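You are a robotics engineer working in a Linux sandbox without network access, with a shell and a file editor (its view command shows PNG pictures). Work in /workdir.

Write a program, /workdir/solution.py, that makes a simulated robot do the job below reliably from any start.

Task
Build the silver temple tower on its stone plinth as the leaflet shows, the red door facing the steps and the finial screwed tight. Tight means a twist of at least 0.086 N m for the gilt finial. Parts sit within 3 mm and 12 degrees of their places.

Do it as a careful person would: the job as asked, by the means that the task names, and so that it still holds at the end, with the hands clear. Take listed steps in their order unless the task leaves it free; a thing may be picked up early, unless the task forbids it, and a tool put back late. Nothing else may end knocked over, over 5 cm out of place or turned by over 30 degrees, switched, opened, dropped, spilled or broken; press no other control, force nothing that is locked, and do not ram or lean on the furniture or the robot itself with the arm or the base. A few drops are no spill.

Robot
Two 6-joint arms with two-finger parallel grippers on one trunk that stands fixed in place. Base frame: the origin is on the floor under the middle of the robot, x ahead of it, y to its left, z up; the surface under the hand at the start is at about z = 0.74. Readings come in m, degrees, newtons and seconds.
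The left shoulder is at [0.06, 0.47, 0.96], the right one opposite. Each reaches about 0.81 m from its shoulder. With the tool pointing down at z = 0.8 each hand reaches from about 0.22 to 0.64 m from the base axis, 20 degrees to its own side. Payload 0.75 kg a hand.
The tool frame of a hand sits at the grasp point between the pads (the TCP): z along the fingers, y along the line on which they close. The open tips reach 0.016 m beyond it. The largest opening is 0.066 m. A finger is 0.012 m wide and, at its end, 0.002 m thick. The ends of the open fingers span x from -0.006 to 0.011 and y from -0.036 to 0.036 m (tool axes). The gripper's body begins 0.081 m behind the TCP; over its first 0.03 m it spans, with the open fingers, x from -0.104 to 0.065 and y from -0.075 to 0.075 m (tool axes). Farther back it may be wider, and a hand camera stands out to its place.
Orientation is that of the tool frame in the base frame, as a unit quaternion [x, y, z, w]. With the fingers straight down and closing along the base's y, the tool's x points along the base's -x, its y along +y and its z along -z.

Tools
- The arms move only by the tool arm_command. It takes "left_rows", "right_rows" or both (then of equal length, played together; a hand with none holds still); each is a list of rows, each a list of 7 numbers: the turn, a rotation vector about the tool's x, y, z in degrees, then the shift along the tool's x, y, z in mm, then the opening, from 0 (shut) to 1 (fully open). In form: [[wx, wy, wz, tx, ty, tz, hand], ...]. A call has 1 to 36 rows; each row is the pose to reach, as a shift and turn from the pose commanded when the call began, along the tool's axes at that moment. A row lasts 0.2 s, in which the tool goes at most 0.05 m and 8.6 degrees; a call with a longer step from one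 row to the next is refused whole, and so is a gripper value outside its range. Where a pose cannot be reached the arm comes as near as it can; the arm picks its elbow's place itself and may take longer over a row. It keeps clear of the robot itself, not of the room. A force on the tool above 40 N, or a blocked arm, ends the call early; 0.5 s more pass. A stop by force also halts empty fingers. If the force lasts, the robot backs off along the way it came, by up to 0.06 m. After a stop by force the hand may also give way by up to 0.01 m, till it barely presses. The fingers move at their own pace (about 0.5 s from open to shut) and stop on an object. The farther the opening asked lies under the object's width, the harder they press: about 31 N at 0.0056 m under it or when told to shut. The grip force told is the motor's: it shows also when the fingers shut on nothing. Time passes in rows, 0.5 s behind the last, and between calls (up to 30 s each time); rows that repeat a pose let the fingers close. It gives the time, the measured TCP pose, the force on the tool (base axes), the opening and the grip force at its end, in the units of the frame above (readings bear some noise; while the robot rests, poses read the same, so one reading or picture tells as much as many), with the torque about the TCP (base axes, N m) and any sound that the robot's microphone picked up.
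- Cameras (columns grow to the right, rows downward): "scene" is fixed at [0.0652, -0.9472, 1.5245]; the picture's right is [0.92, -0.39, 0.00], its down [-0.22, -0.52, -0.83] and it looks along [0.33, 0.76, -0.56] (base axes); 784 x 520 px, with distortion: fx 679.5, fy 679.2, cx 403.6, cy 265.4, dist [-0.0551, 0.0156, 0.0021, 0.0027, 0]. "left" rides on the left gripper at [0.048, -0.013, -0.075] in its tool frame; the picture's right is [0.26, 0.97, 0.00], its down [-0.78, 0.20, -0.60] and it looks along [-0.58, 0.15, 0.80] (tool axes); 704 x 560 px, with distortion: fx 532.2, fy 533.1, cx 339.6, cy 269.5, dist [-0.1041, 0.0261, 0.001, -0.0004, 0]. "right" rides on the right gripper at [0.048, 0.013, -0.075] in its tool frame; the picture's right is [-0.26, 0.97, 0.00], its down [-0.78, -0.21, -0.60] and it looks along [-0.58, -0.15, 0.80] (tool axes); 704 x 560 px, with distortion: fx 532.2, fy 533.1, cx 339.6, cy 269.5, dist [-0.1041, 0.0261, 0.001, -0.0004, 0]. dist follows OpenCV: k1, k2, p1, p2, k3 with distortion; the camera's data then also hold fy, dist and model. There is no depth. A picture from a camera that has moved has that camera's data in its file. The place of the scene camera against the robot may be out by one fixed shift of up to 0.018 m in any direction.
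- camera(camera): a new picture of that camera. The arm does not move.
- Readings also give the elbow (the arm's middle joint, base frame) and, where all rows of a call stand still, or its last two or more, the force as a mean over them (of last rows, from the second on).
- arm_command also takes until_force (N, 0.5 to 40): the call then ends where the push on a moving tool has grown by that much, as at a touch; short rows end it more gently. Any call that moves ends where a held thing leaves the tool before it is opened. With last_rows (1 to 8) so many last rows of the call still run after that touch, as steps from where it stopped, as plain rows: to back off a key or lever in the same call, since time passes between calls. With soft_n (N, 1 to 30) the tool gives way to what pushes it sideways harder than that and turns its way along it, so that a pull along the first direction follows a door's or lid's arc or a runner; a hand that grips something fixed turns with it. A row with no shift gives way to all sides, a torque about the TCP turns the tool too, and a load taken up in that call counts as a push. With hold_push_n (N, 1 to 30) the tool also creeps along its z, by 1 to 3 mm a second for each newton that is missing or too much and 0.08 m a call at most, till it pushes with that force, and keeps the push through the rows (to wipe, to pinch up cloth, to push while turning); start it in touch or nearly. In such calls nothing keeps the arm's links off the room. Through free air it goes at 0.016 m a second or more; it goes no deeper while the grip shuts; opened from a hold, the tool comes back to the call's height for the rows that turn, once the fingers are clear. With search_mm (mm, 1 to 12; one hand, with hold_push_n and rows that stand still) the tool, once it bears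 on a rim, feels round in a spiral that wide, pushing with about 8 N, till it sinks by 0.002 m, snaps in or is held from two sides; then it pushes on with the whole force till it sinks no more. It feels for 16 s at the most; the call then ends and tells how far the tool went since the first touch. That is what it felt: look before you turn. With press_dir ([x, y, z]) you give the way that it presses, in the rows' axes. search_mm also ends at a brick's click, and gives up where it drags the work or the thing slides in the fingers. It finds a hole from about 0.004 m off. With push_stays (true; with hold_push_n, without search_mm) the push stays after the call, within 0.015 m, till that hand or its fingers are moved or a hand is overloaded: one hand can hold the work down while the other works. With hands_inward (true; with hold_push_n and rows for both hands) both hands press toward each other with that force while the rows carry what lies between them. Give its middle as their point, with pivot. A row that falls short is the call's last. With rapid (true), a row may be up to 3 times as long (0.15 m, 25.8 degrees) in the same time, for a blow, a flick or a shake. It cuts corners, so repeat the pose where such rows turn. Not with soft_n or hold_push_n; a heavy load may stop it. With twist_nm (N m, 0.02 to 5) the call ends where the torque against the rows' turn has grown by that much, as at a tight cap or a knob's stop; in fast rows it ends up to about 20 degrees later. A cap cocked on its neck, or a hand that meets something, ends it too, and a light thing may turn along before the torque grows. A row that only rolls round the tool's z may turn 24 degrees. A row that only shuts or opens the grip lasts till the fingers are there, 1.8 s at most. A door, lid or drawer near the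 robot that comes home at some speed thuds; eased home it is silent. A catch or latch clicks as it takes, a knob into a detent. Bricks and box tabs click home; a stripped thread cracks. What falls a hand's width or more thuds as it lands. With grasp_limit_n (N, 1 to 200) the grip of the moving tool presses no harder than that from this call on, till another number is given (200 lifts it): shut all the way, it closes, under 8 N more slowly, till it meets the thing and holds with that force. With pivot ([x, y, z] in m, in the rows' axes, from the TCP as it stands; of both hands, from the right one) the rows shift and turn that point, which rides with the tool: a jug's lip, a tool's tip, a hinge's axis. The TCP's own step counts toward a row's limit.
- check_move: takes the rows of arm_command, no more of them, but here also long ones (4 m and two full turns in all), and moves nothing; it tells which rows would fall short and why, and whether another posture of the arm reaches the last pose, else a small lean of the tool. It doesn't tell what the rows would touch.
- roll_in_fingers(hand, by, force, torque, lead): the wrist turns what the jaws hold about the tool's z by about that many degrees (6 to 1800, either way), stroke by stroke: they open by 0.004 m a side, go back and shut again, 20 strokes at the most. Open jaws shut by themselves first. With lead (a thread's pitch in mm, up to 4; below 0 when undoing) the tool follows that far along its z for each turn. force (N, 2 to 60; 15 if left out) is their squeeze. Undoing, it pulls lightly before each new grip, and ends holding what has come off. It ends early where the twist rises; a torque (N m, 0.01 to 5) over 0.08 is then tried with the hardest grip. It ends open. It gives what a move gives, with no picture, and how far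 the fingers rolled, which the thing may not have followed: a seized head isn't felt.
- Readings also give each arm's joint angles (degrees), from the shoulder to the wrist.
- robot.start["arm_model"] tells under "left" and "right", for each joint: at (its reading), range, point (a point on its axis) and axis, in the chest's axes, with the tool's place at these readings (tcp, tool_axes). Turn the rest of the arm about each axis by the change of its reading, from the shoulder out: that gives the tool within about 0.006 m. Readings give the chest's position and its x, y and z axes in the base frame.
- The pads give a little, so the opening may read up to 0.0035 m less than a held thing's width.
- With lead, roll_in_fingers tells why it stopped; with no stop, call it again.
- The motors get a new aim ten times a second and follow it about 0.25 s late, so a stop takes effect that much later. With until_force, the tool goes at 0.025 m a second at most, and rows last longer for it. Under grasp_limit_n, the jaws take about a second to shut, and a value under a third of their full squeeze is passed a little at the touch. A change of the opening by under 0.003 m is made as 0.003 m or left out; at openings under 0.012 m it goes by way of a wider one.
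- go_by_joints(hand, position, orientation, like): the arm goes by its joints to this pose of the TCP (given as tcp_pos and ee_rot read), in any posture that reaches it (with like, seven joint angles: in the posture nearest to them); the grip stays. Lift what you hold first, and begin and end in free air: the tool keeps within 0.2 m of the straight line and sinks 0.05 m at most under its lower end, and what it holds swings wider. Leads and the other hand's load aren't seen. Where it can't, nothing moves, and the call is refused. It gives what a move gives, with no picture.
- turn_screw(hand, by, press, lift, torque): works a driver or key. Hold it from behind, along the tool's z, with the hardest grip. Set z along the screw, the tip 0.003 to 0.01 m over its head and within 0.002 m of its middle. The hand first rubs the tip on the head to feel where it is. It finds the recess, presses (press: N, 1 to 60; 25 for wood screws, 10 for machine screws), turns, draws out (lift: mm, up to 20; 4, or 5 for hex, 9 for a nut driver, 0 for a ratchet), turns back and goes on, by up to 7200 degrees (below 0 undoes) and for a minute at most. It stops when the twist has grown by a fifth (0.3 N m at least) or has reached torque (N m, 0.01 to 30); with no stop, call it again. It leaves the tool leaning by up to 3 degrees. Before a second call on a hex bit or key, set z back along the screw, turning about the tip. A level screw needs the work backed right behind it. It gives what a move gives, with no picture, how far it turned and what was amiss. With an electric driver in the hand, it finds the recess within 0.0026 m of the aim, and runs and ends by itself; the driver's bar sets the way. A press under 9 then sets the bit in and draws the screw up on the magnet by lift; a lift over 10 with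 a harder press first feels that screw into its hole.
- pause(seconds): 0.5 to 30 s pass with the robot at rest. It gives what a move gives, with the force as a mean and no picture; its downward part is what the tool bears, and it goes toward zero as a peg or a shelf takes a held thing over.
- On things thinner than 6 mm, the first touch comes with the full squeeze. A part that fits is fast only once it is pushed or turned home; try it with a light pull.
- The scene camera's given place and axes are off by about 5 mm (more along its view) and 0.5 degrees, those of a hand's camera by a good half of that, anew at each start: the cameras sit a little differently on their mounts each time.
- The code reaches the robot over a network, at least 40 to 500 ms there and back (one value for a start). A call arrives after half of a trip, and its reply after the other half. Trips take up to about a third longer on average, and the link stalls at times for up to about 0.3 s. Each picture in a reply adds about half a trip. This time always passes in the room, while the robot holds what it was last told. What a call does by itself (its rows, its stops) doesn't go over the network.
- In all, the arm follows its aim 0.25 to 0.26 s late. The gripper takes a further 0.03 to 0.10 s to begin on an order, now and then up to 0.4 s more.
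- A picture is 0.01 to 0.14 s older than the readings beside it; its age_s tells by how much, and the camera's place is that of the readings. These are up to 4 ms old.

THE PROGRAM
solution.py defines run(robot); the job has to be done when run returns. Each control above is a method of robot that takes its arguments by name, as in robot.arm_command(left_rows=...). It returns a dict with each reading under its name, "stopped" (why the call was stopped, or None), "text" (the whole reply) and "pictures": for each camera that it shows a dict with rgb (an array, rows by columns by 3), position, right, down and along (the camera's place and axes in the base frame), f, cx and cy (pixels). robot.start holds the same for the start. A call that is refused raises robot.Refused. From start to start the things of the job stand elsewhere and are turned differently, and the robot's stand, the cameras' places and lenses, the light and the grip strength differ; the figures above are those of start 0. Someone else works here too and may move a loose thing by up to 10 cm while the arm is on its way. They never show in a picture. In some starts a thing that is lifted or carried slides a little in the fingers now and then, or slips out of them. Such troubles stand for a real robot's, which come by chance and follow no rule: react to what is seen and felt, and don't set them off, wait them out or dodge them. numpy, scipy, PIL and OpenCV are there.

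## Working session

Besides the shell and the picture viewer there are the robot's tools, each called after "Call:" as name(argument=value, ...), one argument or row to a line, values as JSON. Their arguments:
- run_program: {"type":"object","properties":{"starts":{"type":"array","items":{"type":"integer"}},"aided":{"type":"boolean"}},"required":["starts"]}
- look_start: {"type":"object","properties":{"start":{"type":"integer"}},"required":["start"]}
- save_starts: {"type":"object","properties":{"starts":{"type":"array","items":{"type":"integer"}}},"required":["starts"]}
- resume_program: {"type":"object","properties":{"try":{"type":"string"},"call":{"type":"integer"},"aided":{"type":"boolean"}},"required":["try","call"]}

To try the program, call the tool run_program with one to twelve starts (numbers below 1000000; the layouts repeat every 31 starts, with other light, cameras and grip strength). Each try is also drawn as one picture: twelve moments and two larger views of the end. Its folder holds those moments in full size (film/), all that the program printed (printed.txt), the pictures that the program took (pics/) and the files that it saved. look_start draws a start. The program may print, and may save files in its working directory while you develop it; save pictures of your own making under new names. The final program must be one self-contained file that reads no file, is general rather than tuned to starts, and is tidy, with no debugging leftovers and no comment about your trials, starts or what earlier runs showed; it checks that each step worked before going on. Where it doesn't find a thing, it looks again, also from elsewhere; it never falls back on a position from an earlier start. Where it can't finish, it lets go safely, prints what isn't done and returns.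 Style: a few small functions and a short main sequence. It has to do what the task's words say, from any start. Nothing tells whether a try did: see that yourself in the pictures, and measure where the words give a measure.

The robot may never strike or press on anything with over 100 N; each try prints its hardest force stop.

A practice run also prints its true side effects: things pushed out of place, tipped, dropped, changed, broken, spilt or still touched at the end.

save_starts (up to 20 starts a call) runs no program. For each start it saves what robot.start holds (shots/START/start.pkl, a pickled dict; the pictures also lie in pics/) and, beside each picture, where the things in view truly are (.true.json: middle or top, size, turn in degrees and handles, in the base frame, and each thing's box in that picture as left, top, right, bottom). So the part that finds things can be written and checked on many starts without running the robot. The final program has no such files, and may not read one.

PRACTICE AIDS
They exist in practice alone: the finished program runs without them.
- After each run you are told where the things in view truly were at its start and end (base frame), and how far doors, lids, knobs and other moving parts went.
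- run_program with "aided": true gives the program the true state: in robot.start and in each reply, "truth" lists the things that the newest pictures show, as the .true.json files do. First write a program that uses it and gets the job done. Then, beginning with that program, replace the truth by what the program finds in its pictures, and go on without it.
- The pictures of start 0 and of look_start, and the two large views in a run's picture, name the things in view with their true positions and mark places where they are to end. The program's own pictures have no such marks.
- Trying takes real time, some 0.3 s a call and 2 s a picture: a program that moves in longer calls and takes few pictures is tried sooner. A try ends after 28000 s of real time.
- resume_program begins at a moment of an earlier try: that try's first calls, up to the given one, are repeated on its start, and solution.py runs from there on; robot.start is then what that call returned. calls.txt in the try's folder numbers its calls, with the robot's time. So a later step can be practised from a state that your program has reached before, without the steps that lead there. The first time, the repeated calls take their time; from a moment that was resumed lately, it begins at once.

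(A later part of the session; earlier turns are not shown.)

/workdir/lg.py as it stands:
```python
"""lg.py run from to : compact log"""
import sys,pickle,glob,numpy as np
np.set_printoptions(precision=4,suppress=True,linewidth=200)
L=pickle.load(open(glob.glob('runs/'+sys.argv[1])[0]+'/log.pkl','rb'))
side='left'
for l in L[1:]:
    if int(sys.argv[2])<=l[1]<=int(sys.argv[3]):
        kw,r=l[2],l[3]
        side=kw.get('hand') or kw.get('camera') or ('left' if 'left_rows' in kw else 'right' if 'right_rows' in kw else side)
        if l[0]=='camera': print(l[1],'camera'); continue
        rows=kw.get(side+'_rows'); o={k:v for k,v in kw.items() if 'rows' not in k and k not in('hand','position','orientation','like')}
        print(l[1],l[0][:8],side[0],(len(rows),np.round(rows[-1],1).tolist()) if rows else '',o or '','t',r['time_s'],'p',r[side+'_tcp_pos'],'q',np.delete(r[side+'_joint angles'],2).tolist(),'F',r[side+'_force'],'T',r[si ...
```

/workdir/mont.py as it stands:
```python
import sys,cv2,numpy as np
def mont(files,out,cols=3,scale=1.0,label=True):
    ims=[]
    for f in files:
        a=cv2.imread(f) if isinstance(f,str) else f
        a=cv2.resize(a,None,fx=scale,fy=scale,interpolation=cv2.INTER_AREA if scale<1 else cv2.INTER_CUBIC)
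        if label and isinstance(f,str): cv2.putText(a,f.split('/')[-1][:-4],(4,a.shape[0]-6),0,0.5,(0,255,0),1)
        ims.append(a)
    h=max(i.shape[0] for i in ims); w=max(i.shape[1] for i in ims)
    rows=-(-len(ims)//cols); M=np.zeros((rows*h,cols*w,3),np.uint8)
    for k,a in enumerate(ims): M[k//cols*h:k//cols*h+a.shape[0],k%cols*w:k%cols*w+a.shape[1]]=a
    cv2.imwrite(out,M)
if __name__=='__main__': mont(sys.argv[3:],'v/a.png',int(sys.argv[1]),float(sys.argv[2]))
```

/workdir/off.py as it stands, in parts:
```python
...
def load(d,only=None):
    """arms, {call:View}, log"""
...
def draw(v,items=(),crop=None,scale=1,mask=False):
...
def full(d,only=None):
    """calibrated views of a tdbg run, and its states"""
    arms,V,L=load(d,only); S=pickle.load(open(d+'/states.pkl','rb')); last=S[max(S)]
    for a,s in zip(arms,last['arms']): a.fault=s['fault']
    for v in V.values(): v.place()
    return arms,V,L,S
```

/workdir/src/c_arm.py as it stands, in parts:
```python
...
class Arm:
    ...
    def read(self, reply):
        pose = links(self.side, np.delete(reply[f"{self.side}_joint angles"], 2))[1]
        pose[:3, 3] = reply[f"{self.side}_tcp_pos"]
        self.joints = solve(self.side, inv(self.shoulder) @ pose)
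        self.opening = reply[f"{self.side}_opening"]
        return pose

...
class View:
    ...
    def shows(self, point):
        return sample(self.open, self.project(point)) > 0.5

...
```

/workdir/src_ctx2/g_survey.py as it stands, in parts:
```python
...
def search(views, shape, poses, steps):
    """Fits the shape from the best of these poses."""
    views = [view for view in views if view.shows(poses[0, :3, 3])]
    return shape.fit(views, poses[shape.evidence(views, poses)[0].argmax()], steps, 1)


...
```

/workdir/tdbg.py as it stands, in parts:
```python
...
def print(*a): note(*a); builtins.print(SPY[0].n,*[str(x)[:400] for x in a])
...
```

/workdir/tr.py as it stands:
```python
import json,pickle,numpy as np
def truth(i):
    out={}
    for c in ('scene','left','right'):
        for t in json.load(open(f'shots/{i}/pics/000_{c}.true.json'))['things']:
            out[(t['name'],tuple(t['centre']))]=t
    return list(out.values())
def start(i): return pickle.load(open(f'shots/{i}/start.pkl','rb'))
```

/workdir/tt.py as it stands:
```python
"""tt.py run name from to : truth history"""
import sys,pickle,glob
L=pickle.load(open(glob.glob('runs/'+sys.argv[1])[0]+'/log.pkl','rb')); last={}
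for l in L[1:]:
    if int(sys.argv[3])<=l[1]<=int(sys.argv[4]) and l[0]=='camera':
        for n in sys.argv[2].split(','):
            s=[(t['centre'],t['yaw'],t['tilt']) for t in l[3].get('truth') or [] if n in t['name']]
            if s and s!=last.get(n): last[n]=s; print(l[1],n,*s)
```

```bash
cd /workdir; for r in 169 174; do echo == $r; grep -n -B7 -A1 "Trying" runs/027_start$r/notes.txt | grep -v "plinth \[(" | cut -d- -f2- | cut -c1-170; done
```

```text
== 169
 178 held [ 0.1 -0.1  0.2  0.  -0.1 -0. ] 1.43
 178 rod [0.023 0.009] [-0.034 -0.029] [-0.1  0.1] 0.89
 182 held [ 0.   0.1 -3.8 -0.  -0.   0. ] 1.28
 186 sink 0.214 [-0.2  1.4  8.1  0.8  1.1 -0.6]
 192 sink 0.214 [-2.9  2.  10.3  0.9  1.6 -0.6]
 201 sink 0.214 [-0.9 -0.7 -0.3 -0.2  0.1  0. ]
 202 held [-3.5  0.1 -1.9  0.   1.6 -0. ] 1.61
49: 202 Trying again, as the shrine room has been pushed back in the fingers.
-
 563 MOVE spacer left tilt -20 0 [0.57  0.055 0.746] -> [0.52 0.08 0.74]
 568 refit spacer [-0.5  0.1  0.   0.   0.  -1.6] 1.33
 580 at grasp [-1.5 -2.1 -0.7  0.3 -0.2  0.1]
 583   [call 583 arm_command stopped: stopped in row 3 (left hand): the force on the tool passed its limit at 40 N (the readings are from after the stop); the commanded p
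 585   [call 585 arm_command stopped: stopped in row 10 (left hand): the force on the tool passed its limit at 40 N (the readings are from after the stop); the commanded 
 587   [call 587 arm_command stopped: stopped in row 10 (left hand): the force on the tool passed its limit at 40 N (the readings are from after the stop); the commanded 
 589   [call 589 arm_command stopped: stopped in row 10 (left hand): the force on the tool passed its limit at 40 N (the readings are from after the stop); the commanded 
146: 589 Trying again, as stopped in row 10 (left hand): the force on the tool passed its limit at 40 N (the readings are from after the stop); the commanded pose is now 
 594   [call 594 arm_command stopped: stopped in row 5 (left hand): the force on the tool passed its limit at 40 N (the readings are from after the stop); the commanded p
 596   [call 596 arm_command stopped: stopped in row 7 (left hand): the force on the tool passed its limit at 40 N (the readings are from after the stop); the commanded p
 610   [call 610 arm_command stopped: stopped in row 4 (left hand): the force on the tool passed its limit at 40 N (the readings are from after the stop); the commanded p
 612   [call 612 arm_command stopped: stopped in row 7 (left hand): the force on the tool passed its limit at 40 N (the readings are from after the stop); the commanded p
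 614   [call 614 arm_command stopped: stopped in row 8 (left hand): the force on the tool passed its limit at 40 N (the readings are from after the stop); the commanded p
 616   [call 616 arm_command stopped: stopped in row 6 (left hand): the force on the tool passed its limit at 40 N (the readings are from after the stop); the commanded p
153: 616 Trying again, as stopped in row 6 (left hand): the force on the tool passed its limit at 40 N (the readings are from after the stop); the commanded pose is now t
 624   [call 624 arm_command stopped: stopped in row 6 (left hand): the force on the tool passed its limit at 40 N (the readings are from after the stop); the commanded p
 626   [call 626 arm_command stopped: stopped in row 4 (left hand): the force on the tool passed its limit at 40 N (the readings are from after the stop); the commanded p
 628   [call 628 arm_command stopped: stopped in row 7 (left hand): the force on the tool passed its limit at 40 N (the readings are from after the stop); the commanded p
 630   [call 630 arm_command stopped: stopped in row 6 (left hand): the force on the tool passed its limit at 40 N (the readings are from after the stop); the commanded p
158: 630 Trying again, as stopped in row 6 (left hand): the force on the tool passed its limit at 40 N (the readings are from after the stop); the commanded pose is now t
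 638   [call 638 arm_command stopped: stopped in row 6 (left hand): the force on the tool passed its limit at 40 N (the readings are from after the stop); the commanded p
 640   [call 640 arm_command stopped: stopped in row 5 (left hand): the force on the tool passed its limit at 40 N (the readings are from after the stop); the commanded p
 642   [call 642 arm_command stopped: stopped in row 7 (left hand): the force on the tool passed its limit at 40 N (the readings are from after the stop); the commanded p
 644   [call 644 arm_command stopped: stopped in row 7 (left hand): the force on the tool passed its limit at 40 N (the readings are from after the stop); the commanded p
163: 644 Trying again, as stopped in row 7 (left hand): the force on the tool passed its limit at 40 N (the readings are from after the stop); the commanded pose is now t
 652   [call 652 arm_command stopped: stopped in row 5 (left hand): the force on the tool passed its limit at 40 N (the readings are from after the stop); the commanded p
-
 767 held [-0.  0.  0. -0.  0.  0.] 0.75
 776 sink 0.214 [ 0.7  0.4  6.3  1.  -0.4  0. ]
 786 sink 0.214 [ 0.7  2.5  7.2  1.2 -0.4 -0.4]
 796 sink 0.214 [ 2.5  0.6  6.2  1.2 -0.2 -0.5]
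 806 sink 0.214 [ 1.6  0.   6.7  1.  -0.2 -0.4]
 815 sink 0.214 [ 1.4  0.2  0.1 -0.1 -0.1 -0.3]
 816 held [-0.  -0.7  0.  -7.   0.   0. ] 0.62
199: 816 Trying again, as the medium roof has been pushed back in the fingers.
-
1018 held [ 1.4 -0.8 -0.2  2.1  0.   0. ] 0.51
1021 held [ 0.2 -0.5  1.6 -0.9 -0.  -0. ] 1.0
1023 held [-0.  -0.  -0.1 -0.1 -0.  -0. ] 0.72
1023 rod [0.006 0.034] [-0.008 -0.044] [ 0.5 -5.6] 0.66
1028 held [ 0.1 -0.   0.2  0.   0.  -0. ] 0.81
1034 sink 0.214 [ 0.5 -1.7 -6.1  0.  -0.1  0.1]
1035 held [-0.1 -0.9  0.4 -7.1 -0.   0. ] 0.81
249:1035 Trying again, as the narrow roof has been pushed back in the fingers.
== 174
 161 held [-1.4  0.3  0.1  0.   4.4 -0. ] 0.58
 166 held [ 1.5  0.   0.3  0.  -3.1 -0. ] 1.16
 168 held [ 0.3  0.   0.1 -0.  -0.6  0. ] 1.25
 168 rod [-0.017  0.03 ] [ 0.034 -0.029] [-0.4 -0.4] 0.94
 170 held [ 0.1 -0.1 -0.1 -0.  -0.1 -0. ] 1.19
 178 sink 0.214 [-1.3 -1.7  4.2 -0.5  1.1 -0. ]
 179 held [ 1.6 -0.1  0.8  0.  -6.5  0. ] 1.37
48: 179 Trying again, as the shrine room has been pushed back in the fingers.
-
 599 sink 0.172 [-0.  -0.2 -2.6 -0.1 -0.2 -0.1]
 600 sink 0.144 [ 0.5  0.3  1.5  0.1 -0.6 -0.2]
 605 refit plinth [-0.4  0.1  0.   0.   0.  -0.4] 0.37
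 605 sits spacer [ 0.9 -0.9 -0.3  0.   0.   1. ] 0.94
 605 MOVE narrow roof right tilt 15 0 [ 0.256 -0.177  0.748] -> [ 0.245 -0.17   0.74 ]
 609 refit narrow roof [ 0.6 -0.4  0.   0.   0.  -0.8] 0.92
 613 at grasp [-0.1  0.7  0.8 -0.1  0.  -0.3]
175: 614 Trying again, as the narrow roof is not between the pads, which are 0 mm apart.
-
 822 held [ 0.1  0.2 -0.1  1.1  0.   0. ] 0.62
 830 sink 0.214 [-1.1  1.4 -1.  -0.4  0.2 -0.2]
 831 held [-0.1 -0.   0.3 -0.1 -0.   0. ] 0.99
 836 sink 0.2 [-0.9  0.8  0.4  0.   0.2  0.2]
 837 sink 0.2 [-0.  -0.3  1.  -0.   0.1  0.1]
 842 refit plinth [-0.8  0.5  0.   0.   0.  -0.5] 0.42
 842 sits crown block [ 0.7 -1.4 -0.   0.   0.   0.4] 0.66
237: 842 Trying again, as the finial is not to be seen.
 892 finial [(array([0.2734, 0.2302]), np.float64(1.67)), (array([0.3024, 0.4974]), np.float64(1.26)), (array([ 0.4596, -0.4839]), np.float64(1.23))]
 892 sits finial [-0.4 -1.7 -5.5  0.   0.   0. ] -0.15
 892 found 0 of 1 plinth [ 0.405 -0.071] 179
242: 892 Trying again, as the finial is not to be seen.
-
 969 refit finial [2.8 1.8 0.  0.  0.  0. ] 0.33
 975 at grasp [-0.2 -0.1  0.5 -0.2  0.2  0.1]
 978 held [ 1.1 -3.4  0.1 -3.6  0.  -0. ] 0.11
 981 held [-0.3  0.1  0.  -0.5  0.   0. ] 0.16
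 983 held [-0.1 -1.6  0.1 -4.4  0.   0. ] 0.13
 983 rod [-0.019 -0.016] [ 0.019 -0.016] [0.  0.3] 0.69
 986 held [ 0.5  1.6  0.   1.9 -0.   0. ] 0.09
257: 986 Trying again, as the finial has shifted in the fingers.
-
1085 held [ 2.1  1.1  0.   0.  -0.5  0. ] 1.03
1088 held [-0.  -0.   0.   0.   1.5  0. ] 0.5
1090 held [ 0.2  0.1  0.   0.  -0.5  0. ] 0.53
1090 rod [-0.019  0.016] [ 0.004 -0.025] [-0.1  0.2] 0.53
1093 held [-0.2 -0.1  0.  -0.   0.5  0. ] 0.61
1102 sink 0.214 [-1.3 -1.8  2.5 -0.9  0.5  0.3]
1103 held [ 2.9  0.3  0.   0.  -3.   0. ] 0.28
274:1103 Trying again, as the finial has been pushed back in the fingers.
```

```bash
cd /workdir; python3 lg.py 027_start169 575 668 | grep -v camera | sed -e 's/stopped in row/STOP/; s/(left hand).*//' | cut -c1-215 | awk 'NR<=32 || NR>=76'
```

```text
575 arm_comm l (4, [0.1, -0.3, 0.0, -1.1, -0.8, -0.0, 0.5])  t 1126.4 p [0.5709, 0.059, 0.7707] q [40.3, 67.4, 34.3, -5.6, 60.4, 21.2] F [4.8, -3.1, 2.4] T [0.23, 0.36, 0.01] op 0.0339 0.1    
576 arm_comm l (4, [-0.3, 0.7, -0.1, 8.6, 1.6, 15.0, 0.5])  t 1127.9 p [0.5697, 0.0595, 0.7588] q [40.3, 68.4, 34.4, -5.6, 59.4, 21.3] F [-5.1, 4.2, 7.4] T [0.23, 0.35, 0.04] op 0.0339 0.4    
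577 arm_comm l (4, [0.3, -0.8, -0.1, -5.3, -1.4, -4.0, 0.5])  t 1129.4 p [0.5712, 0.0581, 0.7597] q [40.3, 68.7, 33.7, -5.6, 59.5, 21.3] F [-26.0, 23.0, 5.0] T [-0.04, -0.13, -0.03] op 0.0339 0.0    
578 arm_comm l (4, [0.6, -1.7, -0.2, -13.0, -2.3, -22.7, 0.5])  t 1130.9 p [0.572, 0.0586, 0.7622] q [40.3, 68.7, 33.3, -5.9, 60.1, 21.3] F [10.9, -8.3, -4.7] T [0.27, 0.29, 0.04] op 0.0339 0.1    
579 arm_comm l (4, [0.2, -0.1, -0.5, -1.5, 2.6, -0.6, 0.5])  t 1132.6 p [0.5718, 0.058, 0.7624] q [40.2, 68.6, 33.4, -5.3, 59.8, 21.3] F [27.5, -24.1, -7.4] T [0.35, 0.23, -0.03] op 0.0339 0.0    
580 arm_comm l (4, [-0.1, -0.3, 0.5, 0.2, -3.0, -1.0, 0.5])  t 1134.6 p [0.5709, 0.0569, 0.7613] q [40.4, 68.6, 33.7, -5.5, 59.5, 21.3] F [-9.8, 8.8, -0.1] T [-0.35, -0.23, 0.01] op 0.0339 0.0    
581 arm_comm l (3, [0.0, -0.0, 0.0, 0.0, -0.0, 0.0, 0.0])  t 1136.1 p [0.5702, 0.0572, 0.7611] q [40.5, 68.6, 33.6, -5.8, 59.8, 21.5] F [-15.4, 12.8, -0.9] T [-0.31, -0.2, -0.07] op 0.0189 33.2    
582 arm_comm l (9, [0.1, -0.3, 0.1, -24.4, 1.2, -63.1, 0.0])  t 1138.7 p [0.5683, 0.0598, 0.806] q [40.3, 65.5, 31.0, -5.0, 66.9, 20.0] F [-2.7, 2.2, -8.8] T [-0.18, -0.36, -0.03] op 0.0189 32.9    
583 arm_comm l (12, [15.7, 0.2, 43.3, 56.8, 6.4, -10.6, 0.0])  t 1139.9 p [0.5684, 0.0616, 0.8123] q [39.9, 63.4, 34.0, -4.2, 65.3, 17.5] F [-27.8, 25.1, 1.1] T [-0.29, -0.21, -0.07] op 0.0189 32.4  STOP 3 
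584 go_by_jo l   t 1140.8 p [0.5685, 0.0616, 0.813] q [40.0, 63.5, 33.6, -4.4, 65.6, 17.7] F [-6.5, 6.2, -1.9] T [-0.24, -0.27, -0.07] op 0.0189 32.8    
585 arm_comm l (20, [14.5, -2.7, 41.3, 41.1, 2.2, -34.5, 0.0])  t 1143.3 p [0.5729, 0.0611, 0.8185] q [40.0, 63.1, 33.8, -5.2, 64.8, 20.2] F [16.3, -13.8, 1.4] T [0.26, 0.25, 0.0] op 0.0189 33.7  STOP 10 
586 go_by_jo l   t 1144.3 p [0.5732, 0.0611, 0.8224] q [40.0, 63.2, 32.8, -5.2, 65.7, 20.2] F [-22.3, 19.4, -2.2] T [-0.25, -0.28, -0.06] op 0.0189 33.1    
587 arm_comm l (20, [15.5, -1.4, 43.3, 46.4, 3.0, -30.8, 0.0])  t 1146.9 p [0.573, 0.0611, 0.8284] q [39.9, 62.4, 33.2, -4.9, 65.8, 18.8] F [-29.1, 25.2, 0.1] T [-0.29, -0.14, -0.03] op 0.0189 33.2  STOP 10 
588 go_by_jo l   t 1147.8 p [0.5736, 0.0608, 0.8291] q [39.9, 62.4, 33.2, -4.9, 65.7, 18.8] F [-0.2, 1.3, -1.8] T [-0.2, -0.17, 0.01] op 0.0189 32.7    
589 arm_comm l (20, [15.3, -1.2, 42.2, 49.7, 2.2, -21.7, 0.0])  t 1150.3 p [0.5685, 0.062, 0.8273] q [39.7, 60.5, 37.1, -3.5, 63.7, 15.1] F [-28.6, 23.9, 0.6] T [-0.25, -0.17, -0.01] op 0.0189 33.1  STOP 10 
590 go_by_jo l   t 1151.3 p [0.5686, 0.0621, 0.8275] q [39.8, 60.7, 36.7, -3.7, 64.1, 15.4] F [10.4, -10.3, -0.8] T [0.19, 0.19, 0.02] op 0.0189 33.1    
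591 arm_comm l (5, [0.4, -1.4, -0.1, -15.9, -1.9, -36.4, 0.0])  t 1153.0 p [0.5675, 0.0626, 0.8476] q [39.7, 59.4, 35.2, -3.5, 66.9, 14.9] F [-3.0, 3.0, -8.6] T [-0.22, -0.31, -0.04] op 0.0189 32.8    
592 arm_comm l (6, [-2.3, 2.2, -4.0, 22.5, 0.7, 55.7, 0.0])  t 1154.9 p [0.5712, 0.06, 0.8187] q [40.2, 63.1, 33.5, -5.5, 65.1, 20.6] F [-29.1, 24.9, 0.4] T [-0.34, -0.24, -0.04] op 0.0189 32.9    
593 arm_comm l (7, [-0.3, 0.8, -0.1, 21.0, 2.3, 49.2, 0.0])  t 1156.9 p [0.5675, 0.0605, 0.7674] q [40.3, 67.2, 35.1, -5.4, 60.5, 21.0] F [-14.5, 12.5, 4.4] T [0.2, 0.37, 0.03] op 0.0189 32.7    
594 arm_comm l (5, [1.0, -3.5, -0.5, -23.9, -1.8, -32.0, 0.0])  t 1158.8 p [0.5739, 0.0573, 0.7749] q [40.3, 67.2, 34.1, -5.9, 59.8, 21.5] F [16.1, -13.6, 0.1] T [0.28, 0.29, 0.04] op 0.0189 32.5  STOP 5 
595 go_by_jo l   t 1159.7 p [0.5749, 0.0564, 0.7787] q [40.3, 67.2, 33.4, -5.9, 60.3, 21.5] F [14.1, -12.0, 0.6] T [0.21, 0.25, 0.05] op 0.0189 33.1    
596 arm_comm l (8, [0.4, -1.1, -0.3, -8.9, -0.1, -14.3, 0.0])  t 1161.6 p [0.5719, 0.0583, 0.7767] q [40.3, 66.7, 34.7, -5.7, 60.2, 21.5] F [-22.2, 17.9, 0.6] T [-0.2, -0.32, -0.06] op 0.0189 32.9  STOP 7 
597 go_by_jo l   t 1162.5 p [0.572, 0.0582, 0.7767] q [40.3, 66.6, 34.7, -5.7, 60.1, 21.5] F [0.0, 0.3, -3.5] T [-0.22, -0.27, -0.05] op 0.0189 33.4    
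598 arm_comm l (10, [0.4, -1.6, -0.2, -10.3, -0.3, -12.0, 0.0])  t 1165.2 p [0.573, 0.0578, 0.7781] q [40.3, 66.6, 34.5, -5.7, 60.1, 21.5] F [-3.2, 0.9, -6.1] T [0.01, -0.04, 0.03] op 0.0189 32.8    
599 arm_comm l (5, [-1.4, 4.0, 0.3, 26.7, 6.2, 30.6, 0.0])  t 1166.9 p [0.5692, 0.0609, 0.7685] q [40.3, 67.4, 34.6, -5.7, 60.7, 21.5] F [-3.1, 2.5, 3.3] T [-0.01, -0.12, -0.01] op 0.0189 32.8    
600 arm_comm l (4, [0.2, -0.4, 0.1, 2.2, -0.5, 10.2, 0.0])  t 1168.4 p [0.5704, 0.0598, 0.7607] q [40.3, 67.9, 35.3, -5.9, 58.9, 21.5] F [8.5, -8.2, 6.4] T [0.15, 0.11, 0.01] op 0.0189 32.4    
601 arm_comm l (3, [-0.0, -0.0, -0.0, 0.0, 0.0, 0.0, 0.5])  t 1170.2 p [0.5701, 0.0608, 0.7605] q [40.3, 67.9, 35.2, -5.9, 59.1, 21.5] F [-18.9, 15.3, 0.4] T [-0.22, -0.3, -0.04] op 0.0349 0.1    
602 arm_comm l (8, [1.2, -2.9, 0.0, -36.9, -5.2, -86.3, 0.5])  t 1172.5 p [0.5715, 0.06, 0.8184] q [40.1, 63.7, 32.4, -5.1, 65.9, 20.2] F [5.3, -5.3, -7.5] T [-0.2, -0.35, 0.01] op 0.0349 0.0    
603 arm_comm l (3, [0.0, 0.0, -0.0, 0.0, 0.0, -0.0, 1.0])  t 1174.0 p [0.5719, 0.0597, 0.8214] q [40.1, 63.7, 31.8, -5.1, 66.4, 20.2] F [-3.0, 2.6, -7.5] T [-0.23, -0.29, -0.03] op 0.0659 0.0    
604 arm_comm l (3, [0.0, 0.0, -0.0, 0.0, 0.0, -0.0, 1.0])  t 1175.2 p [0.5724, 0.0595, 0.8224] q [40.1, 63.7, 31.8, -5.1, 66.5, 20.2] F [-2.7, 2.1, -6.6] T [-0.17, -0.25, -0.04] op 0.0659 0.1    
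605 arm_comm l (6, [-0.4, 2.4, 0.7, -5.6, -2.6, -31.8, 1.0])  t 1177.1 p [0.5693, 0.0589, 0.8731] q [40.3, 63.9, 21.4, -4.7, 77.4, 19.1] F [-18.1, 16.1, -3.7] T [-0.16, -0.33, -0.02] op 0.0659 0.0    
606 arm_comm l (3, [0.0, 0.0, 0.0, 0.0, 0.0, 0.0, 1.0])  t 1178.4 p [0.5693, 0.0587, 0.8735] q [40.3, 63.9, 21.3, -4.7, 77.4, 19.1] F [-16.0, 13.9, -2.0] T [-0.12, -0.32, -0.03] op 0.0659 0.2    
650 arm_comm r (3, [0.0, 0.0, 0.0, -0.0, 0.0, -0.0, 1.0])  t 1238.2 p [0.3085, -0.4491, 1.1348] q [4.8, -34.9, 110.1, 0.1, 80.6, -0.4] F [0.7, -0.4, -0.8] T [-0.04, -0.05, 0.01] op 0.0659 0.1    
651 arm_comm r (3, [0.0, 0.0, 0.0, -0.0, 0.0, -0.0, 1.0])  t 1239.5 p [0.3085, -0.4491, 1.1348] q [4.8, -34.9, 110.1, 0.1, 80.6, -0.4] F [1.3, -0.6, 0.2] T [0.0, -0.05, 0.02] op 0.0659 0.0    
652 arm_comm l (18, [28.7, 18.5, -81.8, -0.3, 104.6, -109.5, 1.0])  t 1241.3 p [0.4754, 0.177, 0.9352] q [35.1, 51.8, 33.3, 0.2, 113.3, 83.4] F [-30.6, 21.0, -7.5] T [-0.33, -0.24, 0.05] op 0.0659 0.1  STOP 5 
653 go_by_jo l   t 1242.2 p [0.4758, 0.1768, 0.9347] q [35.1, 51.8, 33.3, 0.2, 113.2, 83.4] F [23.8, -16.4, 5.3] T [0.29, 0.25, -0.01] op 0.0659 0.1    
654 arm_comm l (18, [37.0, 25.6, -71.4, -11.4, 109.5, -143.9, 1.0])  t 1243.8 p [0.4766, 0.1769, 0.9489] q [35.0, 48.7, 35.9, 0.5, 111.1, 88.0] F [-30.3, 20.7, -8.6] T [-0.31, -0.27, 0.02] op 0.0659 0.0  STOP 5 
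655 go_by_jo l   t 1244.7 p [0.477, 0.1767, 0.9488] q [35.0, 48.7, 35.9, 0.5, 110.9, 88.0] F [20.8, -14.6, 6.2] T [0.32, 0.22, 0.02] op 0.0659 0.0    
656 arm_comm l (20, [33.4, 25.0, -67.5, -19.2, 98.8, -135.6, 1.0])  t 1249.4 p [0.444, 0.2284, 1.1035] q [30.0, 3.4, 80.8, 5.1, 72.9, 152.9] F [13.7, -8.8, 4.7] T [0.0, -0.12, 0.0] op 0.0659 0.1    
658 arm_comm l (14, [-8.0, 6.6, 51.7, 95.2, 275.2, 48.6, 1.0])  t 1253.2 p [0.2763, -0.0091, 1.0772] q [66.1, 16.0, 69.2, -1.0, 68.9, 136.1] F [-7.8, 17.8, -7.1] T [0.35, 0.19, 0.01] op 0.0659 0.1    
660 arm_comm l (19, [5.8, 26.2, -24.6, -375.1, -29.8, -149.8, 1.0])  t 1258.1 p [0.4233, 0.3676, 1.0998] q [-8.9, -4.8, 102.7, 52.7, 81.8, 75.8] F [17.9, 1.2, 3.4] T [0.22, -0.12, 0.31] op 0.0659 0.0    
662 arm_comm l (20, [-84.1, -15.5, 88.9, 72.5, 192.0, 147.9, 1.0])  t 1263.2 p [0.2542, 0.1854, 1.0412] q [53.1, 14.3, 78.8, 4.9, 112.9, 32.0] F [-10.9, 16.2, -7.5] T [-0.37, -0.16, 0.1] op 0.0659 0.0    
663 arm_comm l (1, [-0.0, -0.0, -0.0, 0.0, 0.0, 0.0, 1.0])  t 1264.1 p [0.2543, 0.1853, 1.0414] q [53.1, 14.3, 78.7, 4.9, 112.9, 32.0] F [-9.9, 14.9, -7.3] T [-0.37, -0.16, 0.09] op 0.0659 0.1    
665 arm_comm l (10, [33.0, -4.3, 14.0, -91.5, 51.2, -55.4, 1.0])  t 1267.1 p [0.3691, 0.1864, 1.0616] q [30.2, 23.1, 63.8, 28.7, 110.9, 7.3] F [-19.3, 9.7, -8.4] T [0.19, 0.07, -0.06] op 0.0659 0.0    
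667 arm_comm l (20, [-62.3, 40.8, 107.1, 59.2, -32.5, -33.9, 1.0])  t 1272.1 p [0.3311, 0.195, 1.1129] q [60.1, 7.2, 75.9, -29.9, 102.0, -98.1] F [10.7, -17.9, 9.7] T [0.21, 0.28, 0.2] op 0.0659 0.0    
668 arm_comm l (2, [-0.0, 0.0, 0.0, 0.0, 0.0, -0.0, 1.0])  t 1273.3 p [0.331, 0.1951, 1.1129] q [60.1, 7.1, 76.0, -30.0, 102.0, -98.1] F [9.8, -16.0, 8.1] T [0.15, 0.26, 0.2] op 0.0659 0.0    
```

```bash
cd /workdir; python3 st.py 027 | cut -c1-250; grep -h " finial \[" runs/027_start17[0-8]/notes.txt runs/027_start16*/notes.txt | sed -e 's/np.float64//g; s/array//g' | cut -c1-140 | awk '{print}' | head -50; python3 tt.py 027_start174 finial 0 1400 | head -20
```

```text
168 146 held shrine [-0.1, -0.1, -4.7, -0.1, -0.0, 0.0, 1.32] | 279 held spacer [-1.2, 0.3, -0.9, 0.0, 4.4, -0.0, 0.84] | 335 grasp wide [0.5, 2.5, 0.4] | 532 held spacer [-0.0, 0.2, -2.7, 1.1, 0.0, 0.0, 1.13] | 534 rod spacer [-0.4, 1.6, 0.94] | 585
169 119 dab2 terrace | 172 held shrine [1.6, -0.7, 2.0, -0.0, -5.0, -0.0, 1.41] | 182 held shrine [0.0, 0.1, -3.8, -0.0, -0.0, 0.0, 1.28] | 192 dab2 shrine | 201 dab3 shrine | 202 held shrine [-3.5, 0.1, -1.9, 0.0, 1.6, -0.0, 1.61] | 439 dab2 wide | 
170 217 held spacer [1.9, 0.7, -0.1, -0.0, -3.6, -0.0, 1.39]
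171 324 held spacer [0.2, 1.4, -0.3, 5.9, -0.0, 0.0, 0.9] | 329 held spacer [0.0, -0.7, -0.0, -3.8, 0.0, -0.0, 1.41] | 333 held spacer [0.0, 0.8, -0.0, 4.1, 0.0, 0.0, 1.29] | 539 held spacer [-0.4, -2.2, -2.6, -6.1, 0.0, -0.0, 0.74] | 679 rod spacer 
172 138 held shrine [-0.1, 0.1, -3.9, 0.1, -0.0, 0.0, 0.19]
173 364 held spacer [-1.2, 1.7, 0.3, 4.6, -0.0, -0.0, 1.36] | 1046 rod finial [-1.8, -1.0, 0.79]
174 161 held shrine [-1.4, 0.3, 0.1, 0.0, 4.4, -0.0, 0.58] | 179 held shrine [1.6, -0.1, 0.8, 0.0, -6.5, 0.0, 1.37] | 263 held shrine [-1.3, 0.0, -1.2, -0.0, 4.4, -0.0, 0.64] | 268 held shrine [1.7, 0.0, 0.2, -0.0, -3.6, -0.0, 1.14] | 491 dab2 spacer
175 470 held medium [0.3, -1.2, 3.2, -1.4, -0.0, 0.0, 0.66] | 476 rod medium [4.1, -1.8, 0.78] | 635 grasp spacer [4.4, -0.8, -1.2] | 638 held spacer [0.1, 3.4, -4.0, 2.6, -0.0, 0.0, 0.78] | 832 held finial [-1.2, 0.3, 0.1, -0.0, 3.9, 0.0, 0.66] | 83
176 357 held shrine [0.5, -0.2, -5.5, -7.0, 0.0, -0.0, 1.01] | 376 dab2 shrine | 380 dab3 shrine | 537 dab2 wide | 547 dab3 wide | 727 dab2 narrow | 736 dab3 narrow | 737 held narrow [0.0, -1.2, -0.0, -3.6, -0.0, 0.0, 0.38] | 947 dab2 crown | 1016 he
177 421 held spacer [-1.3, 1.5, 0.3, 3.9, -0.0, -0.0, 1.26] | 424 held spacer [-0.0, -0.7, -0.3, -3.6, 0.0, 0.0, 1.37] | 426 held spacer [-0.1, 0.7, -0.6, 3.8, 0.0, 0.0, 1.14]
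178 113 held shrine [0.1, -2.7, -0.9, -3.0, 0.0, 0.0, 1.53] | 117 held shrine [0.1, -0.6, -5.7, 3.6, 0.0, -0.0, 1.27] | 525 held spacer [0.1, -1.0, -0.3, -4.1, 0.0, -0.0, 1.56] | 532 held spacer [0.0, 1.1, -0.2, 6.0, -0.0, 0.0, 1.08] | 679 held finia
179 
refit plinth 177 med 0.5 0.19@172:665 0.21@175:238 0.21@175:855 0.24@172:207 0.24@175:456 0.27@171:829 0.29@170:300 0.29@170:49 0.32@169:1212
refit 167 med 1.29 -1.03@173:183 -0.73@176:84 0.65@173:394 0.82@171:49 0.84@168:641 0.84@173:260 0.86@174:802 0.86@179:46 0.89@168:560
held 686 med 0.94 0.04@172:140 0.11@169:1116 0.14@169:1114 0.18@169:1108 0.19@172:138 0.19@176:948 0.20@176:355 0.21@169:1112 0.21@177:644
rod 136 med 0.91 0.51@169:1252 0.57@174:105 0.59@174:531 0.60@168:741 0.62@172:295 0.62@177:300 0.63@174:319 0.63@176:415 0.63@177:346
sits 123 med 0.77 -0.05@173:302 0.28@169:1007 0.36@173:392 0.37@175:456 0.39@177:328 0.40@177:284 0.46@170:380 0.46@177:411 0.50@177:487
refit shrine 65 med 1.13 -0.77@175:122 -0.60@179:206 -0.60@179:348 -0.60@179:419 -0.59@179:134 -0.59@179:277 -0.59@179:474 -0.58@179:529 0.64@174:247
sits shrine 12 med 0.08 0.00@173:178 0.00@177:181 0.00@178:151 0.02@171:272 0.02@172:271 0.03@169:310 0.08@175:287 0.09@168:174 0.09@170:154
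refit finial 28 med 0.73 0.33@174:969 0.45@174:948 0.53@171:805 0.59@173:1031 0.60@174:1167 0.60@175:803 0.61@169:1340 0.64@168:836 0.65@170:605
held fin 64 med 0.83 0.09@174:986 0.11@174:978 0.13@174:983 0.16@174:981 0.28@174:1103 0.50@174:1088 0.53@174:1090 0.54@176:1016 0.59@173:1044
rod fin 13 med 0.69 0.29@170:639 0.49@174:1183 0.53@174:1090 0.54@177:725 0.59@172:849 0.59@175:838 0.69@174:983 0.74@171:818 0.76@176:1002
sits finial 11 med 0.8 -0.15@174:892 0.68@168:886 0.71@173:1062 0.75@171:829 0.78@172:866 0.80@178:707 0.83@175:855 0.95@177:743 1.01@170:651
  44 finial [(([0.3357, 0.1895]), (1.85)), (([0.3302, 0.1864]), (1.69)), (([0.3615, 0.4461]), (1.16))]
 601 finial [(([0.3356, 0.1898]), (1.92)), (([0.3301, 0.1864]), (1.73)), (([0.3611, 0.4461]), (1.19))]
 605 refit finial [ 0.   0.1 -0.4 -0.6  0.   0. ] 0.65
 627 refit finial [ 0.8  0.1  0.   0.   0.  -0. ] 0.82
 651 sits finial [-0.5  1.1  1.3  0.   0.  -0. ] 1.01
  44 finial [(([0.4132, 0.113 ]), (2.74)), (([0.4076, 0.1095]), (2.07)), (([0.4092, 0.4936]), (1.32))]
 124 finial [(([0.4133, 0.113 ]), (2.68)), (([0.4074, 0.1095]), (2.1)), (([0.4084, 0.4932]), (1.38))]
 787 refit finial [ 0.  -0.2  0.3 -0.9  0.  -0. ] 0.78
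 805 refit finial [ 0.5 -0.3  0.   0.   0.   0. ] 0.53
 829 sits finial [ 0.5 -0.3  4.1  0.   0.   0. ] 0.75
  44 finial [(([0.4082, 0.0321]), (2.92)), (([0.4114, 0.0376]), (2.13)), (([0.3612, 0.4439]), (1.2))]
 202 finial [(([0.4082, 0.032 ]), (2.83)), (([0.4116, 0.0376]), (2.11)), (([0.361 , 0.4437]), (1.21))]
 490 finial [(([0.408 , 0.0321]), (2.88)), (([0.4116, 0.0376]), (2.19)), (([0.3609, 0.4437]), (1.23))]
 813 refit finial [ 0.  -0.8  0.1 -2.3  0.   0. ] 0.75
 833 refit finial [-1.1  0.3  0.   0.   0.  -0. ] 0.78
 866 sits finial [-0.3  0.5  3.1  0.   0.   0. ] 0.78
  44 finial [(([0.247 , 0.0613]), (3.19)), (([0.251 , 0.0559]), (1.98)), (([0.3121, 0.4421]), (1.51))]
 234 finial [(([0.247 , 0.0613]), (3.17)), (([0.2514, 0.0559]), (2.06)), (([0.3119, 0.4425]), (1.62))]
 354 finial [(([0.2469, 0.0612]), (3.24)), (([0.2503, 0.0561]), (2.1)), (([0.3119, 0.442 ]), (1.54))]
 467 finial [(([0.247 , 0.0613]), (3.17)), (([0.2506, 0.0559]), (2.1)), (([0.3119, 0.4425]), (1.54))]
 617 finial [(([0.2469, 0.0611]), (3.18)), (([0.2506, 0.0559]), (2.05)), (([0.3121, 0.4427]), (1.6))]
 934 finial [(([0.2468, 0.0614]), (3.14)), (([0.2504, 0.0559]), (2.02)), (([0.3119, 0.4425]), (1.55))]
 986 refit finial [ 0.   0.4  0.1  2.1  0.  -0. ] 0.71
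1011 refit finial [ 0.   1.   0.   0.6 -0.  -0. ] 0.85
1031 refit finial [0.1 0.5 0.  0.  0.  0. ] 0.59
1062 sits finial [ 1.  -0.6  3.   0.   0.   0. ] 0.71
  44 finial [(([0.2763, 0.2361]), (2.11)), (([0.2758, 0.2293]), (1.48)), (([0.302 , 0.4974]), (1.24))]
 243 finial [(([0.2712, 0.2192]), (1.46)), (([0.302 , 0.4972]), (1.21)), (([0.3045, 0.4841]), (1.02))]
 666 finial [(([0.2712, 0.2192]), (1.54)), (([0.3022, 0.4972]), (1.21)), (([0.3024, 0.4834]), (1.03))]
 892 finial [(([0.2734, 0.2302]), (1.67)), (([0.3024, 0.4974]), (1.26)), (([ 0.4596, -0.4839]), (1.23))]
 892 sits finial [-0.4 -1.7 -5.5  0.   0.   0. ] -0.15
 944 finial [(([0.2732, 0.2304]), (1.85)), (([0.3022, 0.4968]), (1.21)), (([ 0.4598, -0.4758]), (1.13))]
 948 refit finial [1.  0.3 0.  0.  0.  0. ] 0.45
 969 refit finial [2.8 1.8 0.  0.  0.  0. ] 0.33
1048 finial [(([0.2643, 0.0694]), (2.76)), (([0.2673, 0.0629]), (1.75)), (([0.3024, 0.4974]), (1.18))]
1052 refit finial [ 0.   0.5  0.5  0.9  0.  -0. ] 0.84
1071 refit finial [ 1.1 -1.6  0.   0.   0.   0. ] 0.78
1165 finial [(([0.2739, 0.0047]), (3.35)), (([0.3024, 0.4972]), (1.27)), (([ 0.373 , -0.4751]), (0.97))]
1167 refit finial [0.2 0.6 0.  0.  0.  0. ] 0.6
1199 sits finial [ 0.8 -0.1  3.5  0.   0.   0. ] 1.14
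  44 finial [(([0.6069, 0.1169]), (2.13)), (([0.3528, 0.3956]), (1.27)), (([0.2206, 0.2188]), (1.12))]
 174 finial [(([0.6068, 0.1168]), (2.12)), (([0.3524, 0.3954]), (1.46)), (([0.2208, 0.2191]), (1.14))]
 287 finial [(([0.6069, 0.1167]), (2.14)), (([0.3529, 0.3956]), (1.41)), (([0.3589, 0.4575]), (1.0))]
 803 refit finial [-0.  -0.1  0.4 -0.2  0.   0. ] 0.6
 821 refit finial [-1.3 -0.3  0.   0.   0.   0. ] 0.71
 855 sits finial [ 0.4 -0.9  3.7  0.   0.  -0. ] 0.83
  44 finial [(([0.4948, 0.2648]), (2.33)), (([0.4942, 0.2714]), (1.69)), (([0.3536, 0.4954]), (1.25))]
 136 finial [(([0.4951, 0.2648]), (2.25)), (([0.4956, 0.2715]), (1.51)), (([0.3536, 0.4952]), (1.25))]
 218 finial [(([0.495, 0.265]), (2.22)), (([0.4942, 0.2717]), (1.54)), (([0.3536, 0.4954]), (1.25))]
 334 finial [(([0.4949, 0.2649]), (2.4)), (([0.4942, 0.2714]), (1.71)), (([0.3536, 0.495 ]), (1.28))]
8 finial ([0.273, 0.216, 0.749], -118.0, 90)
969 finial ([0.272, 0.042, 0.749], -92.0, 90)
978 finial ([0.278, 0.046, 0.814], 118.0, 85)
981 finial ([0.392, -0.099, 0.991], 90.0, 88)
983 finial ([0.431, -0.099, 0.991], 68.0, 89)
986 finial ([0.41, -0.082, 0.986], -8.0, 93)
1007 finial ([0.273, 0.049, 0.749], -72.0, 90)
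1071 finial ([0.274, 0.002, 0.758], -85.0, 0)
1085 finial ([0.276, 0.002, 0.82], -85.0, 0)
1088 finial ([0.392, -0.058, 0.997], -2.0, 0)
1090 finial ([0.414, -0.099, 1.0], -2.0, 1)
1093 finial ([0.411, -0.074, 0.995], -2.0, 1)
1103 finial ([0.416, -0.071, 0.978], 10.0, 22)
1124 finial ([0.276, 0.002, 0.758], -73.0, 0)
1178 finial ([0.277, 0.001, 0.816], -70.0, 0)
1181 finial ([0.396, -0.054, 0.995], -101.0, 2)
1183 finial ([0.399, -0.098, 0.998], -101.0, 1)
1185 finial ([0.41, -0.076, 0.992], -101.0, 0)
1194 finial ([0.407, -0.076, 0.974], -93.0, 0)
1199 finial ([0.407, -0.076, 0.973], -93.0, 0)
```

```bash
cd /workdir; cat > f1.py <<'EOF'
from off import *
d='runs/027_start174'
L=pickle.load(open(d+'/log.pkl','rb')); cams=[l[1] for l in L[1:] if l[0]=='camera' and 893<l[1]<=944]
arms,V,L,S=full(d,only=cams)
p=[0.273,0.216,0.749]
ims=[draw(v,crop=(p,200),scale=2) for v in V.values() if v.shows(np.array(p))]
print(len(ims))
ims+=[ims[0]*0]*(-len(ims)%5); cv2.imwrite('v/a.png',np.vstack([np.hstack(ims[k:k+5]) for k in range(0,len(ims),5)]))
EOF
python3 f1.py
```

```text
6
```

View /workdir/v/a.png

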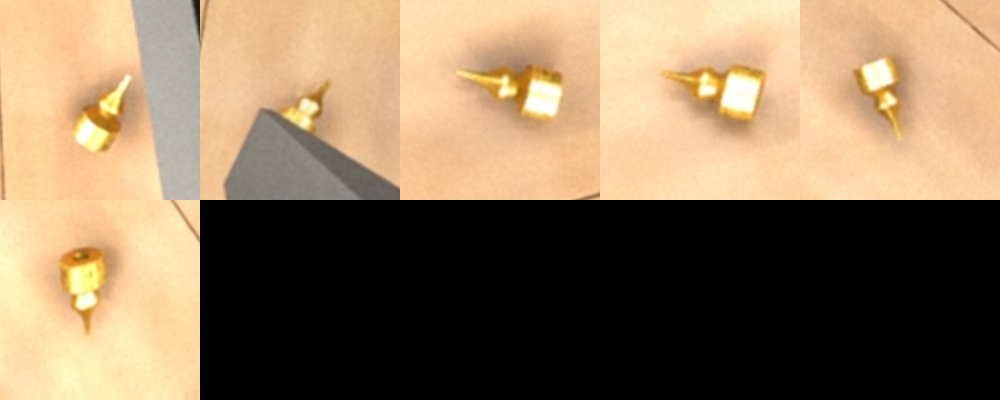

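```bash
cd /workdir; cat > dr.py <<'EOF'
"""drops: where the held thing left the hand and how it came to rest"""
import pickle,glob,sys,re,numpy as np
for d in sorted(sum([glob.glob('runs/%s*'%a) for a in sys.argv[1:]],[])):
    L=pickle.load(open(d+'/log.pkl','rb')); N=open(d+'/notes.txt').read().splitlines(); C={l[1]:l for l in L[1:]}
    for k,n in enumerate(N):
        if 'Trying' in n and ('left the' in n or 'leaves' in n or 'slip' in n or 'no longer' in n or 'lost' in n or 'between the pads' in n):
            c=int(n.split()[0]); mv=[m for m in N[:k] if ' MOVE ' in m][-1]; name=re.search(r'MOVE (.*) (left|right)',mv); side=name[2]
            l=C[c] if C[c][0]!='camera' else C[c-1]; z=l[3][side+'_tcp_pos']
            res=[]
            for l in L[1:]:
                if l[0]=='camera' and c<l[1]<c+60:
                    res+=[(t['name'][:22],tuple(t['centre']),t['tilt']) for t in l[3].get('truth') or [] if name[1].split()[0] in t['name'] and t['centre'][2]<.8 and (t['tilt']>3 or 'spacer' not in t['name'])]
            print(d[-3:],c,name[1],mv.split('tilt')[1][:4],'z',z,n[22:70],'|',sorted(set(res))[:2])
EOF
python3 dr.py 025 027
```

```text
128 488 widest roof  40  z [0.4847, 0.059, 0.8728] stopped in row 16 (left hand): the held thing le | [('widest silver roof', (0.493, 0.041, 0.748), 0)]
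128 1252 crown block  33  z [0.2674, -0.2247, 0.7731] the crown block is not between the pads, which a | [('silver crown block', (0.278, -0.222, 0.745), 0)]
131 347 wide roof  37  z [0.4397, -0.1024, 0.9957] stopped in row 16 (right hand): the held thing l | [('wide silver roof', (0.347, -0.007, 0.749), 180)]
133 922 finial  0 0 z [0.2247, 0.0095, 0.7854] the finial is not between the pads, which are 0  | [('gilt finial', (0.217, 0.019, 0.749), 90)]
133 990 finial  0 0 z [0.2268, -0.0019, 0.7646] the finial is not between the pads, which are 0  | [('gilt finial', (0.215, 0.023, 0.749), 90)]
135 467 spacer  37  z [0.3434, 0.3036, 0.7524] the spacer is not between the pads, which are 0  | []
168 181 widest roof  37  z [0.4965, 0.3047, 0.8202] stopped in row 6 (left hand): the held thing lef | [('widest silver roof', (0.481, 0.302, 0.748), 0)]
168 377 spacer  37  z [0.5961, 0.4132, 0.7516] the spacer is not between the pads, which are 0  | []
168 586 narrow roof  40  z [0.4293, -0.0268, 0.9682] stopped in row 7 (left hand): the held thing lef | [('narrow silver roof', (0.402, -0.092, 0.748), 0), ('narrowest silver roof', (0.356, -0.034, 0.748), 0)]
170 549 crown block  37  z [0.3761, 0.0873, 0.9936] stopped in row 16 (left hand): the held thing le | []
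171 74 narrowest roof  15  z [0.4986, 0.1236, 0.8069] stopped in row 18 (left hand): the held thing le | [('narrowest silver roof', (0.568, 0.254, 0.748), 0)]
173 415 wide roof  37  z [0.2878, -0.207, 0.8958] stopped in row 7 (right hand): the held thing le | [('wide silver roof', (0.275, -0.204, 0.748), 0)]
173 566 medium roof  15  z [0.4227, 0.178, 0.8136] stopped in row 5 (left hand): the held thing lef | [('medium silver roof', (0.421, 0.182, 0.748), 0)]
174 614 narrow roof  15  z [0.2602, -0.1841, 0.7573] the narrow roof is not between the pads, which a | [('narrow silver roof', (0.222, -0.266, 0.748), 0), ('narrowest silver roof', (0.448, -0.166, 0.748), 0)]
176 165 terrace  37  z [0.5154, -0.2185, 0.814] stopped in row 9 (right hand): the held thing le | [('silver terrace', (0.522, -0.224, 0.747), 0)]
176 281 shrine room  40  z [0.3125, 0.1734, 0.818] stopped in row 7 (right hand): the held thing le | [('silver shrine room', (0.311, 0.177, 0.755), 0)]
```

```bash
cd /workdir; grep -E "refit (terrace|spacer|crown|shrine|wide )| door " runs/027_start178/notes.txt | cut -c1-60 | head -20; python3 - <<'EOF'
import json,glob
t=json.load(open(sorted(glob.glob('shots/0/pics/*scene*.true.json'))[0]))
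for x in (t if isinstance(t,list) else t.get('things',t)): print({k:v for k,v in x.items() if k!='box'})
EOF
```

```text
  63 refit terrace [0.  0.5 0.  0.  0.  0.1] 1.92
 104 refit shrine room [-0.3 -0.   0.   0.   0.  -0.4] 0.83
 104 door 3 0.33 -65
 106 refit shrine room [-0.1 -0.3  0.   0.   0.   1.2] 1.68
 192 refit spacer [-0.   0.4  0.   0.   0.  -0.9] 1.51
 236 refit wide roof [-0.4  1.1  0.   0.   0.   0.1] 1.35
 283 refit spacer [-0.2  0.4  0.   0.   0.   1.6] 1.9
 369 refit spacer [0.3 0.5 0.  0.  0.  0.6] 1.72
 439 refit spacer [ 0.6  0.1  0.   0.   0.  -2.5] 1.84
 517 refit spacer [-0.1  0.6  0.   0.   0.  -0.4] 1.9
 600 refit crown block [ 0.1 -0.1  0.   0.   0.  -0.4] 1.42
{'name': 'stone plinth', 'centre': [0.417, 0.02, 0.851], 'size': [0.11, 0.128, 0.222], 'yaw': 99.0, 'tilt': 0, 'foot_top_z': [0.74, 0.962]}
{'name': 'silver terrace', 'centre': [0.539, 0.017, 0.747], 'size': [0.058, 0.058, 0.014], 'yaw': -13.0, 'tilt': 0, 'foot_top_z': [0.74, 0.754]}
{'name': 'silver shrine room', 'centre': [0.292, -0.177, 0.755], 'size': [0.034, 0.034, 0.03], 'yaw': -87.0, 'tilt': 0, 'foot_top_z': [0.74, 0.77]}
{'name': 'widest silver roof', 'centre': [0.3, 0.16, 0.748], 'size': [0.058, 0.058, 0.017], 'yaw': -104.0, 'tilt': 0, 'foot_top_z': [0.74, 0.757]}
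{'name': 'gilt spacer', 'centre': [0.257, -0.011, 0.745], 'size': [0.02, 0.02, 0.011], 'yaw': -95.0, 'tilt': 0, 'foot_top_z': [0.74, 0.751]}
{'name': 'wide silver roof', 'centre': [0.533, -0.24, 0.748], 'size': [0.051, 0.051, 0.017], 'yaw': -129.0, 'tilt': 0, 'foot_top_z': [0.74, 0.757]}
{'name': 'gilt spacer', 'centre': [0.534, 0.178, 0.745], 'size': [0.02, 0.02, 0.011], 'yaw': 150.0, 'tilt': 0, 'foot_top_z': [0.74, 0.751]}
{'name': 'medium silver roof', 'centre': [0.307, 0.303, 0.748], 'size': [0.044, 0.044, 0.017], 'yaw': -74.0, 'tilt': 0, 'foot_top_z': [0.74, 0.757]}
{'name': 'gilt spacer', 'centre': [0.29, -0.106, 0.745], 'size': [0.02, 0.02, 0.011], 'yaw': 72.0, 'tilt': 0, 'foot_top_z': [0.74, 0.751]}
{'name': 'narrow silver roof', 'centre': [0.604, -0.133, 0.748], 'size': [0.037, 0.037, 0.017], 'yaw': 16.0, 'tilt': 0, 'foot_top_z': [0.74, 0.757]}
{'name': 'gilt spacer', 'centre': [0.479, -0.168, 0.745], 'size': [0.02, 0.02, 0.011], 'yaw': 140.0, 'tilt': 0, 'foot_top_z': [0.74, 0.751]}
{'name': 'narrowest silver roof', 'centre': [0.355, -0.276, 0.748], 'size': [0.03, 0.03, 0.017], 'yaw': 144.0, 'tilt': 0, 'foot_top_z': [0.74, 0.757]}
{'name': 'silver crown block', 'centre': [0.311, -0.044, 0.745], 'size': [0.022, 0.022, 0.01], 'yaw': 19.0, 'tilt': 0, 'foot_top_z': [0.74, 0.75]}
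{'name': 'gilt finial', 'centre': [0.467, -0.088, 0.749], 'size': [0.017, 0.018, 0.036], 'yaw': 21.0, 'tilt': 90, 'foot_top_z': [0.74, 0.757]}
{'name': 'red polish stick', 'centre': [0.259, -0.42, 0.767], 'size': [0.028, 0.018, 0.055], 'yaw': -100.0, 'tilt': 0, 'foot_top_z': [0.74, 0.795]}
```

```bash
cd /workdir; cat > f2.py <<'EOF'
from off import *
d='runs/027_start178'; ims=[]
arms,V,L,S=full(d,only=[63,104,106,192,236,600])
for c,n in ((63,'terrace'),(104,'shrine'),(106,'shrine'),(192,'spacer'),(236,'wide silver'),(600,'crown')):
    v=V[c]; ts=[t for t in v.truth if n in t['name']]; t=min(ts,key=lambda t:norm(np.array(t['centre'])-v.eye))
    ims.append(draw(v,crop=(t['centre'],300),scale=1.3 if n in('terrace','wide silver') else 2))
d='runs/025_start131'
L=pickle.load(open(d+'/log.pkl','rb')); cams=[l[1] for l in L[1:] if l[0]=='camera' and 347<l[1]<=402]
arms,V,L,S=full(d,only=cams); p=np.array([0.347,-0.007,0.749])
ims+=[draw(v,crop=(p,300),scale=2) for v in V.values() if v.shows(p)][:6]
ims+=[ims[0]*0]*(-len(ims)%4); cv2.imwrite('v/a.png',np.vstack([np.hstack(ims[k:k+4]) for k in range(0,len(ims),4)]))
EOF
python3 f2.py && echo ok
```

```text
ok
```

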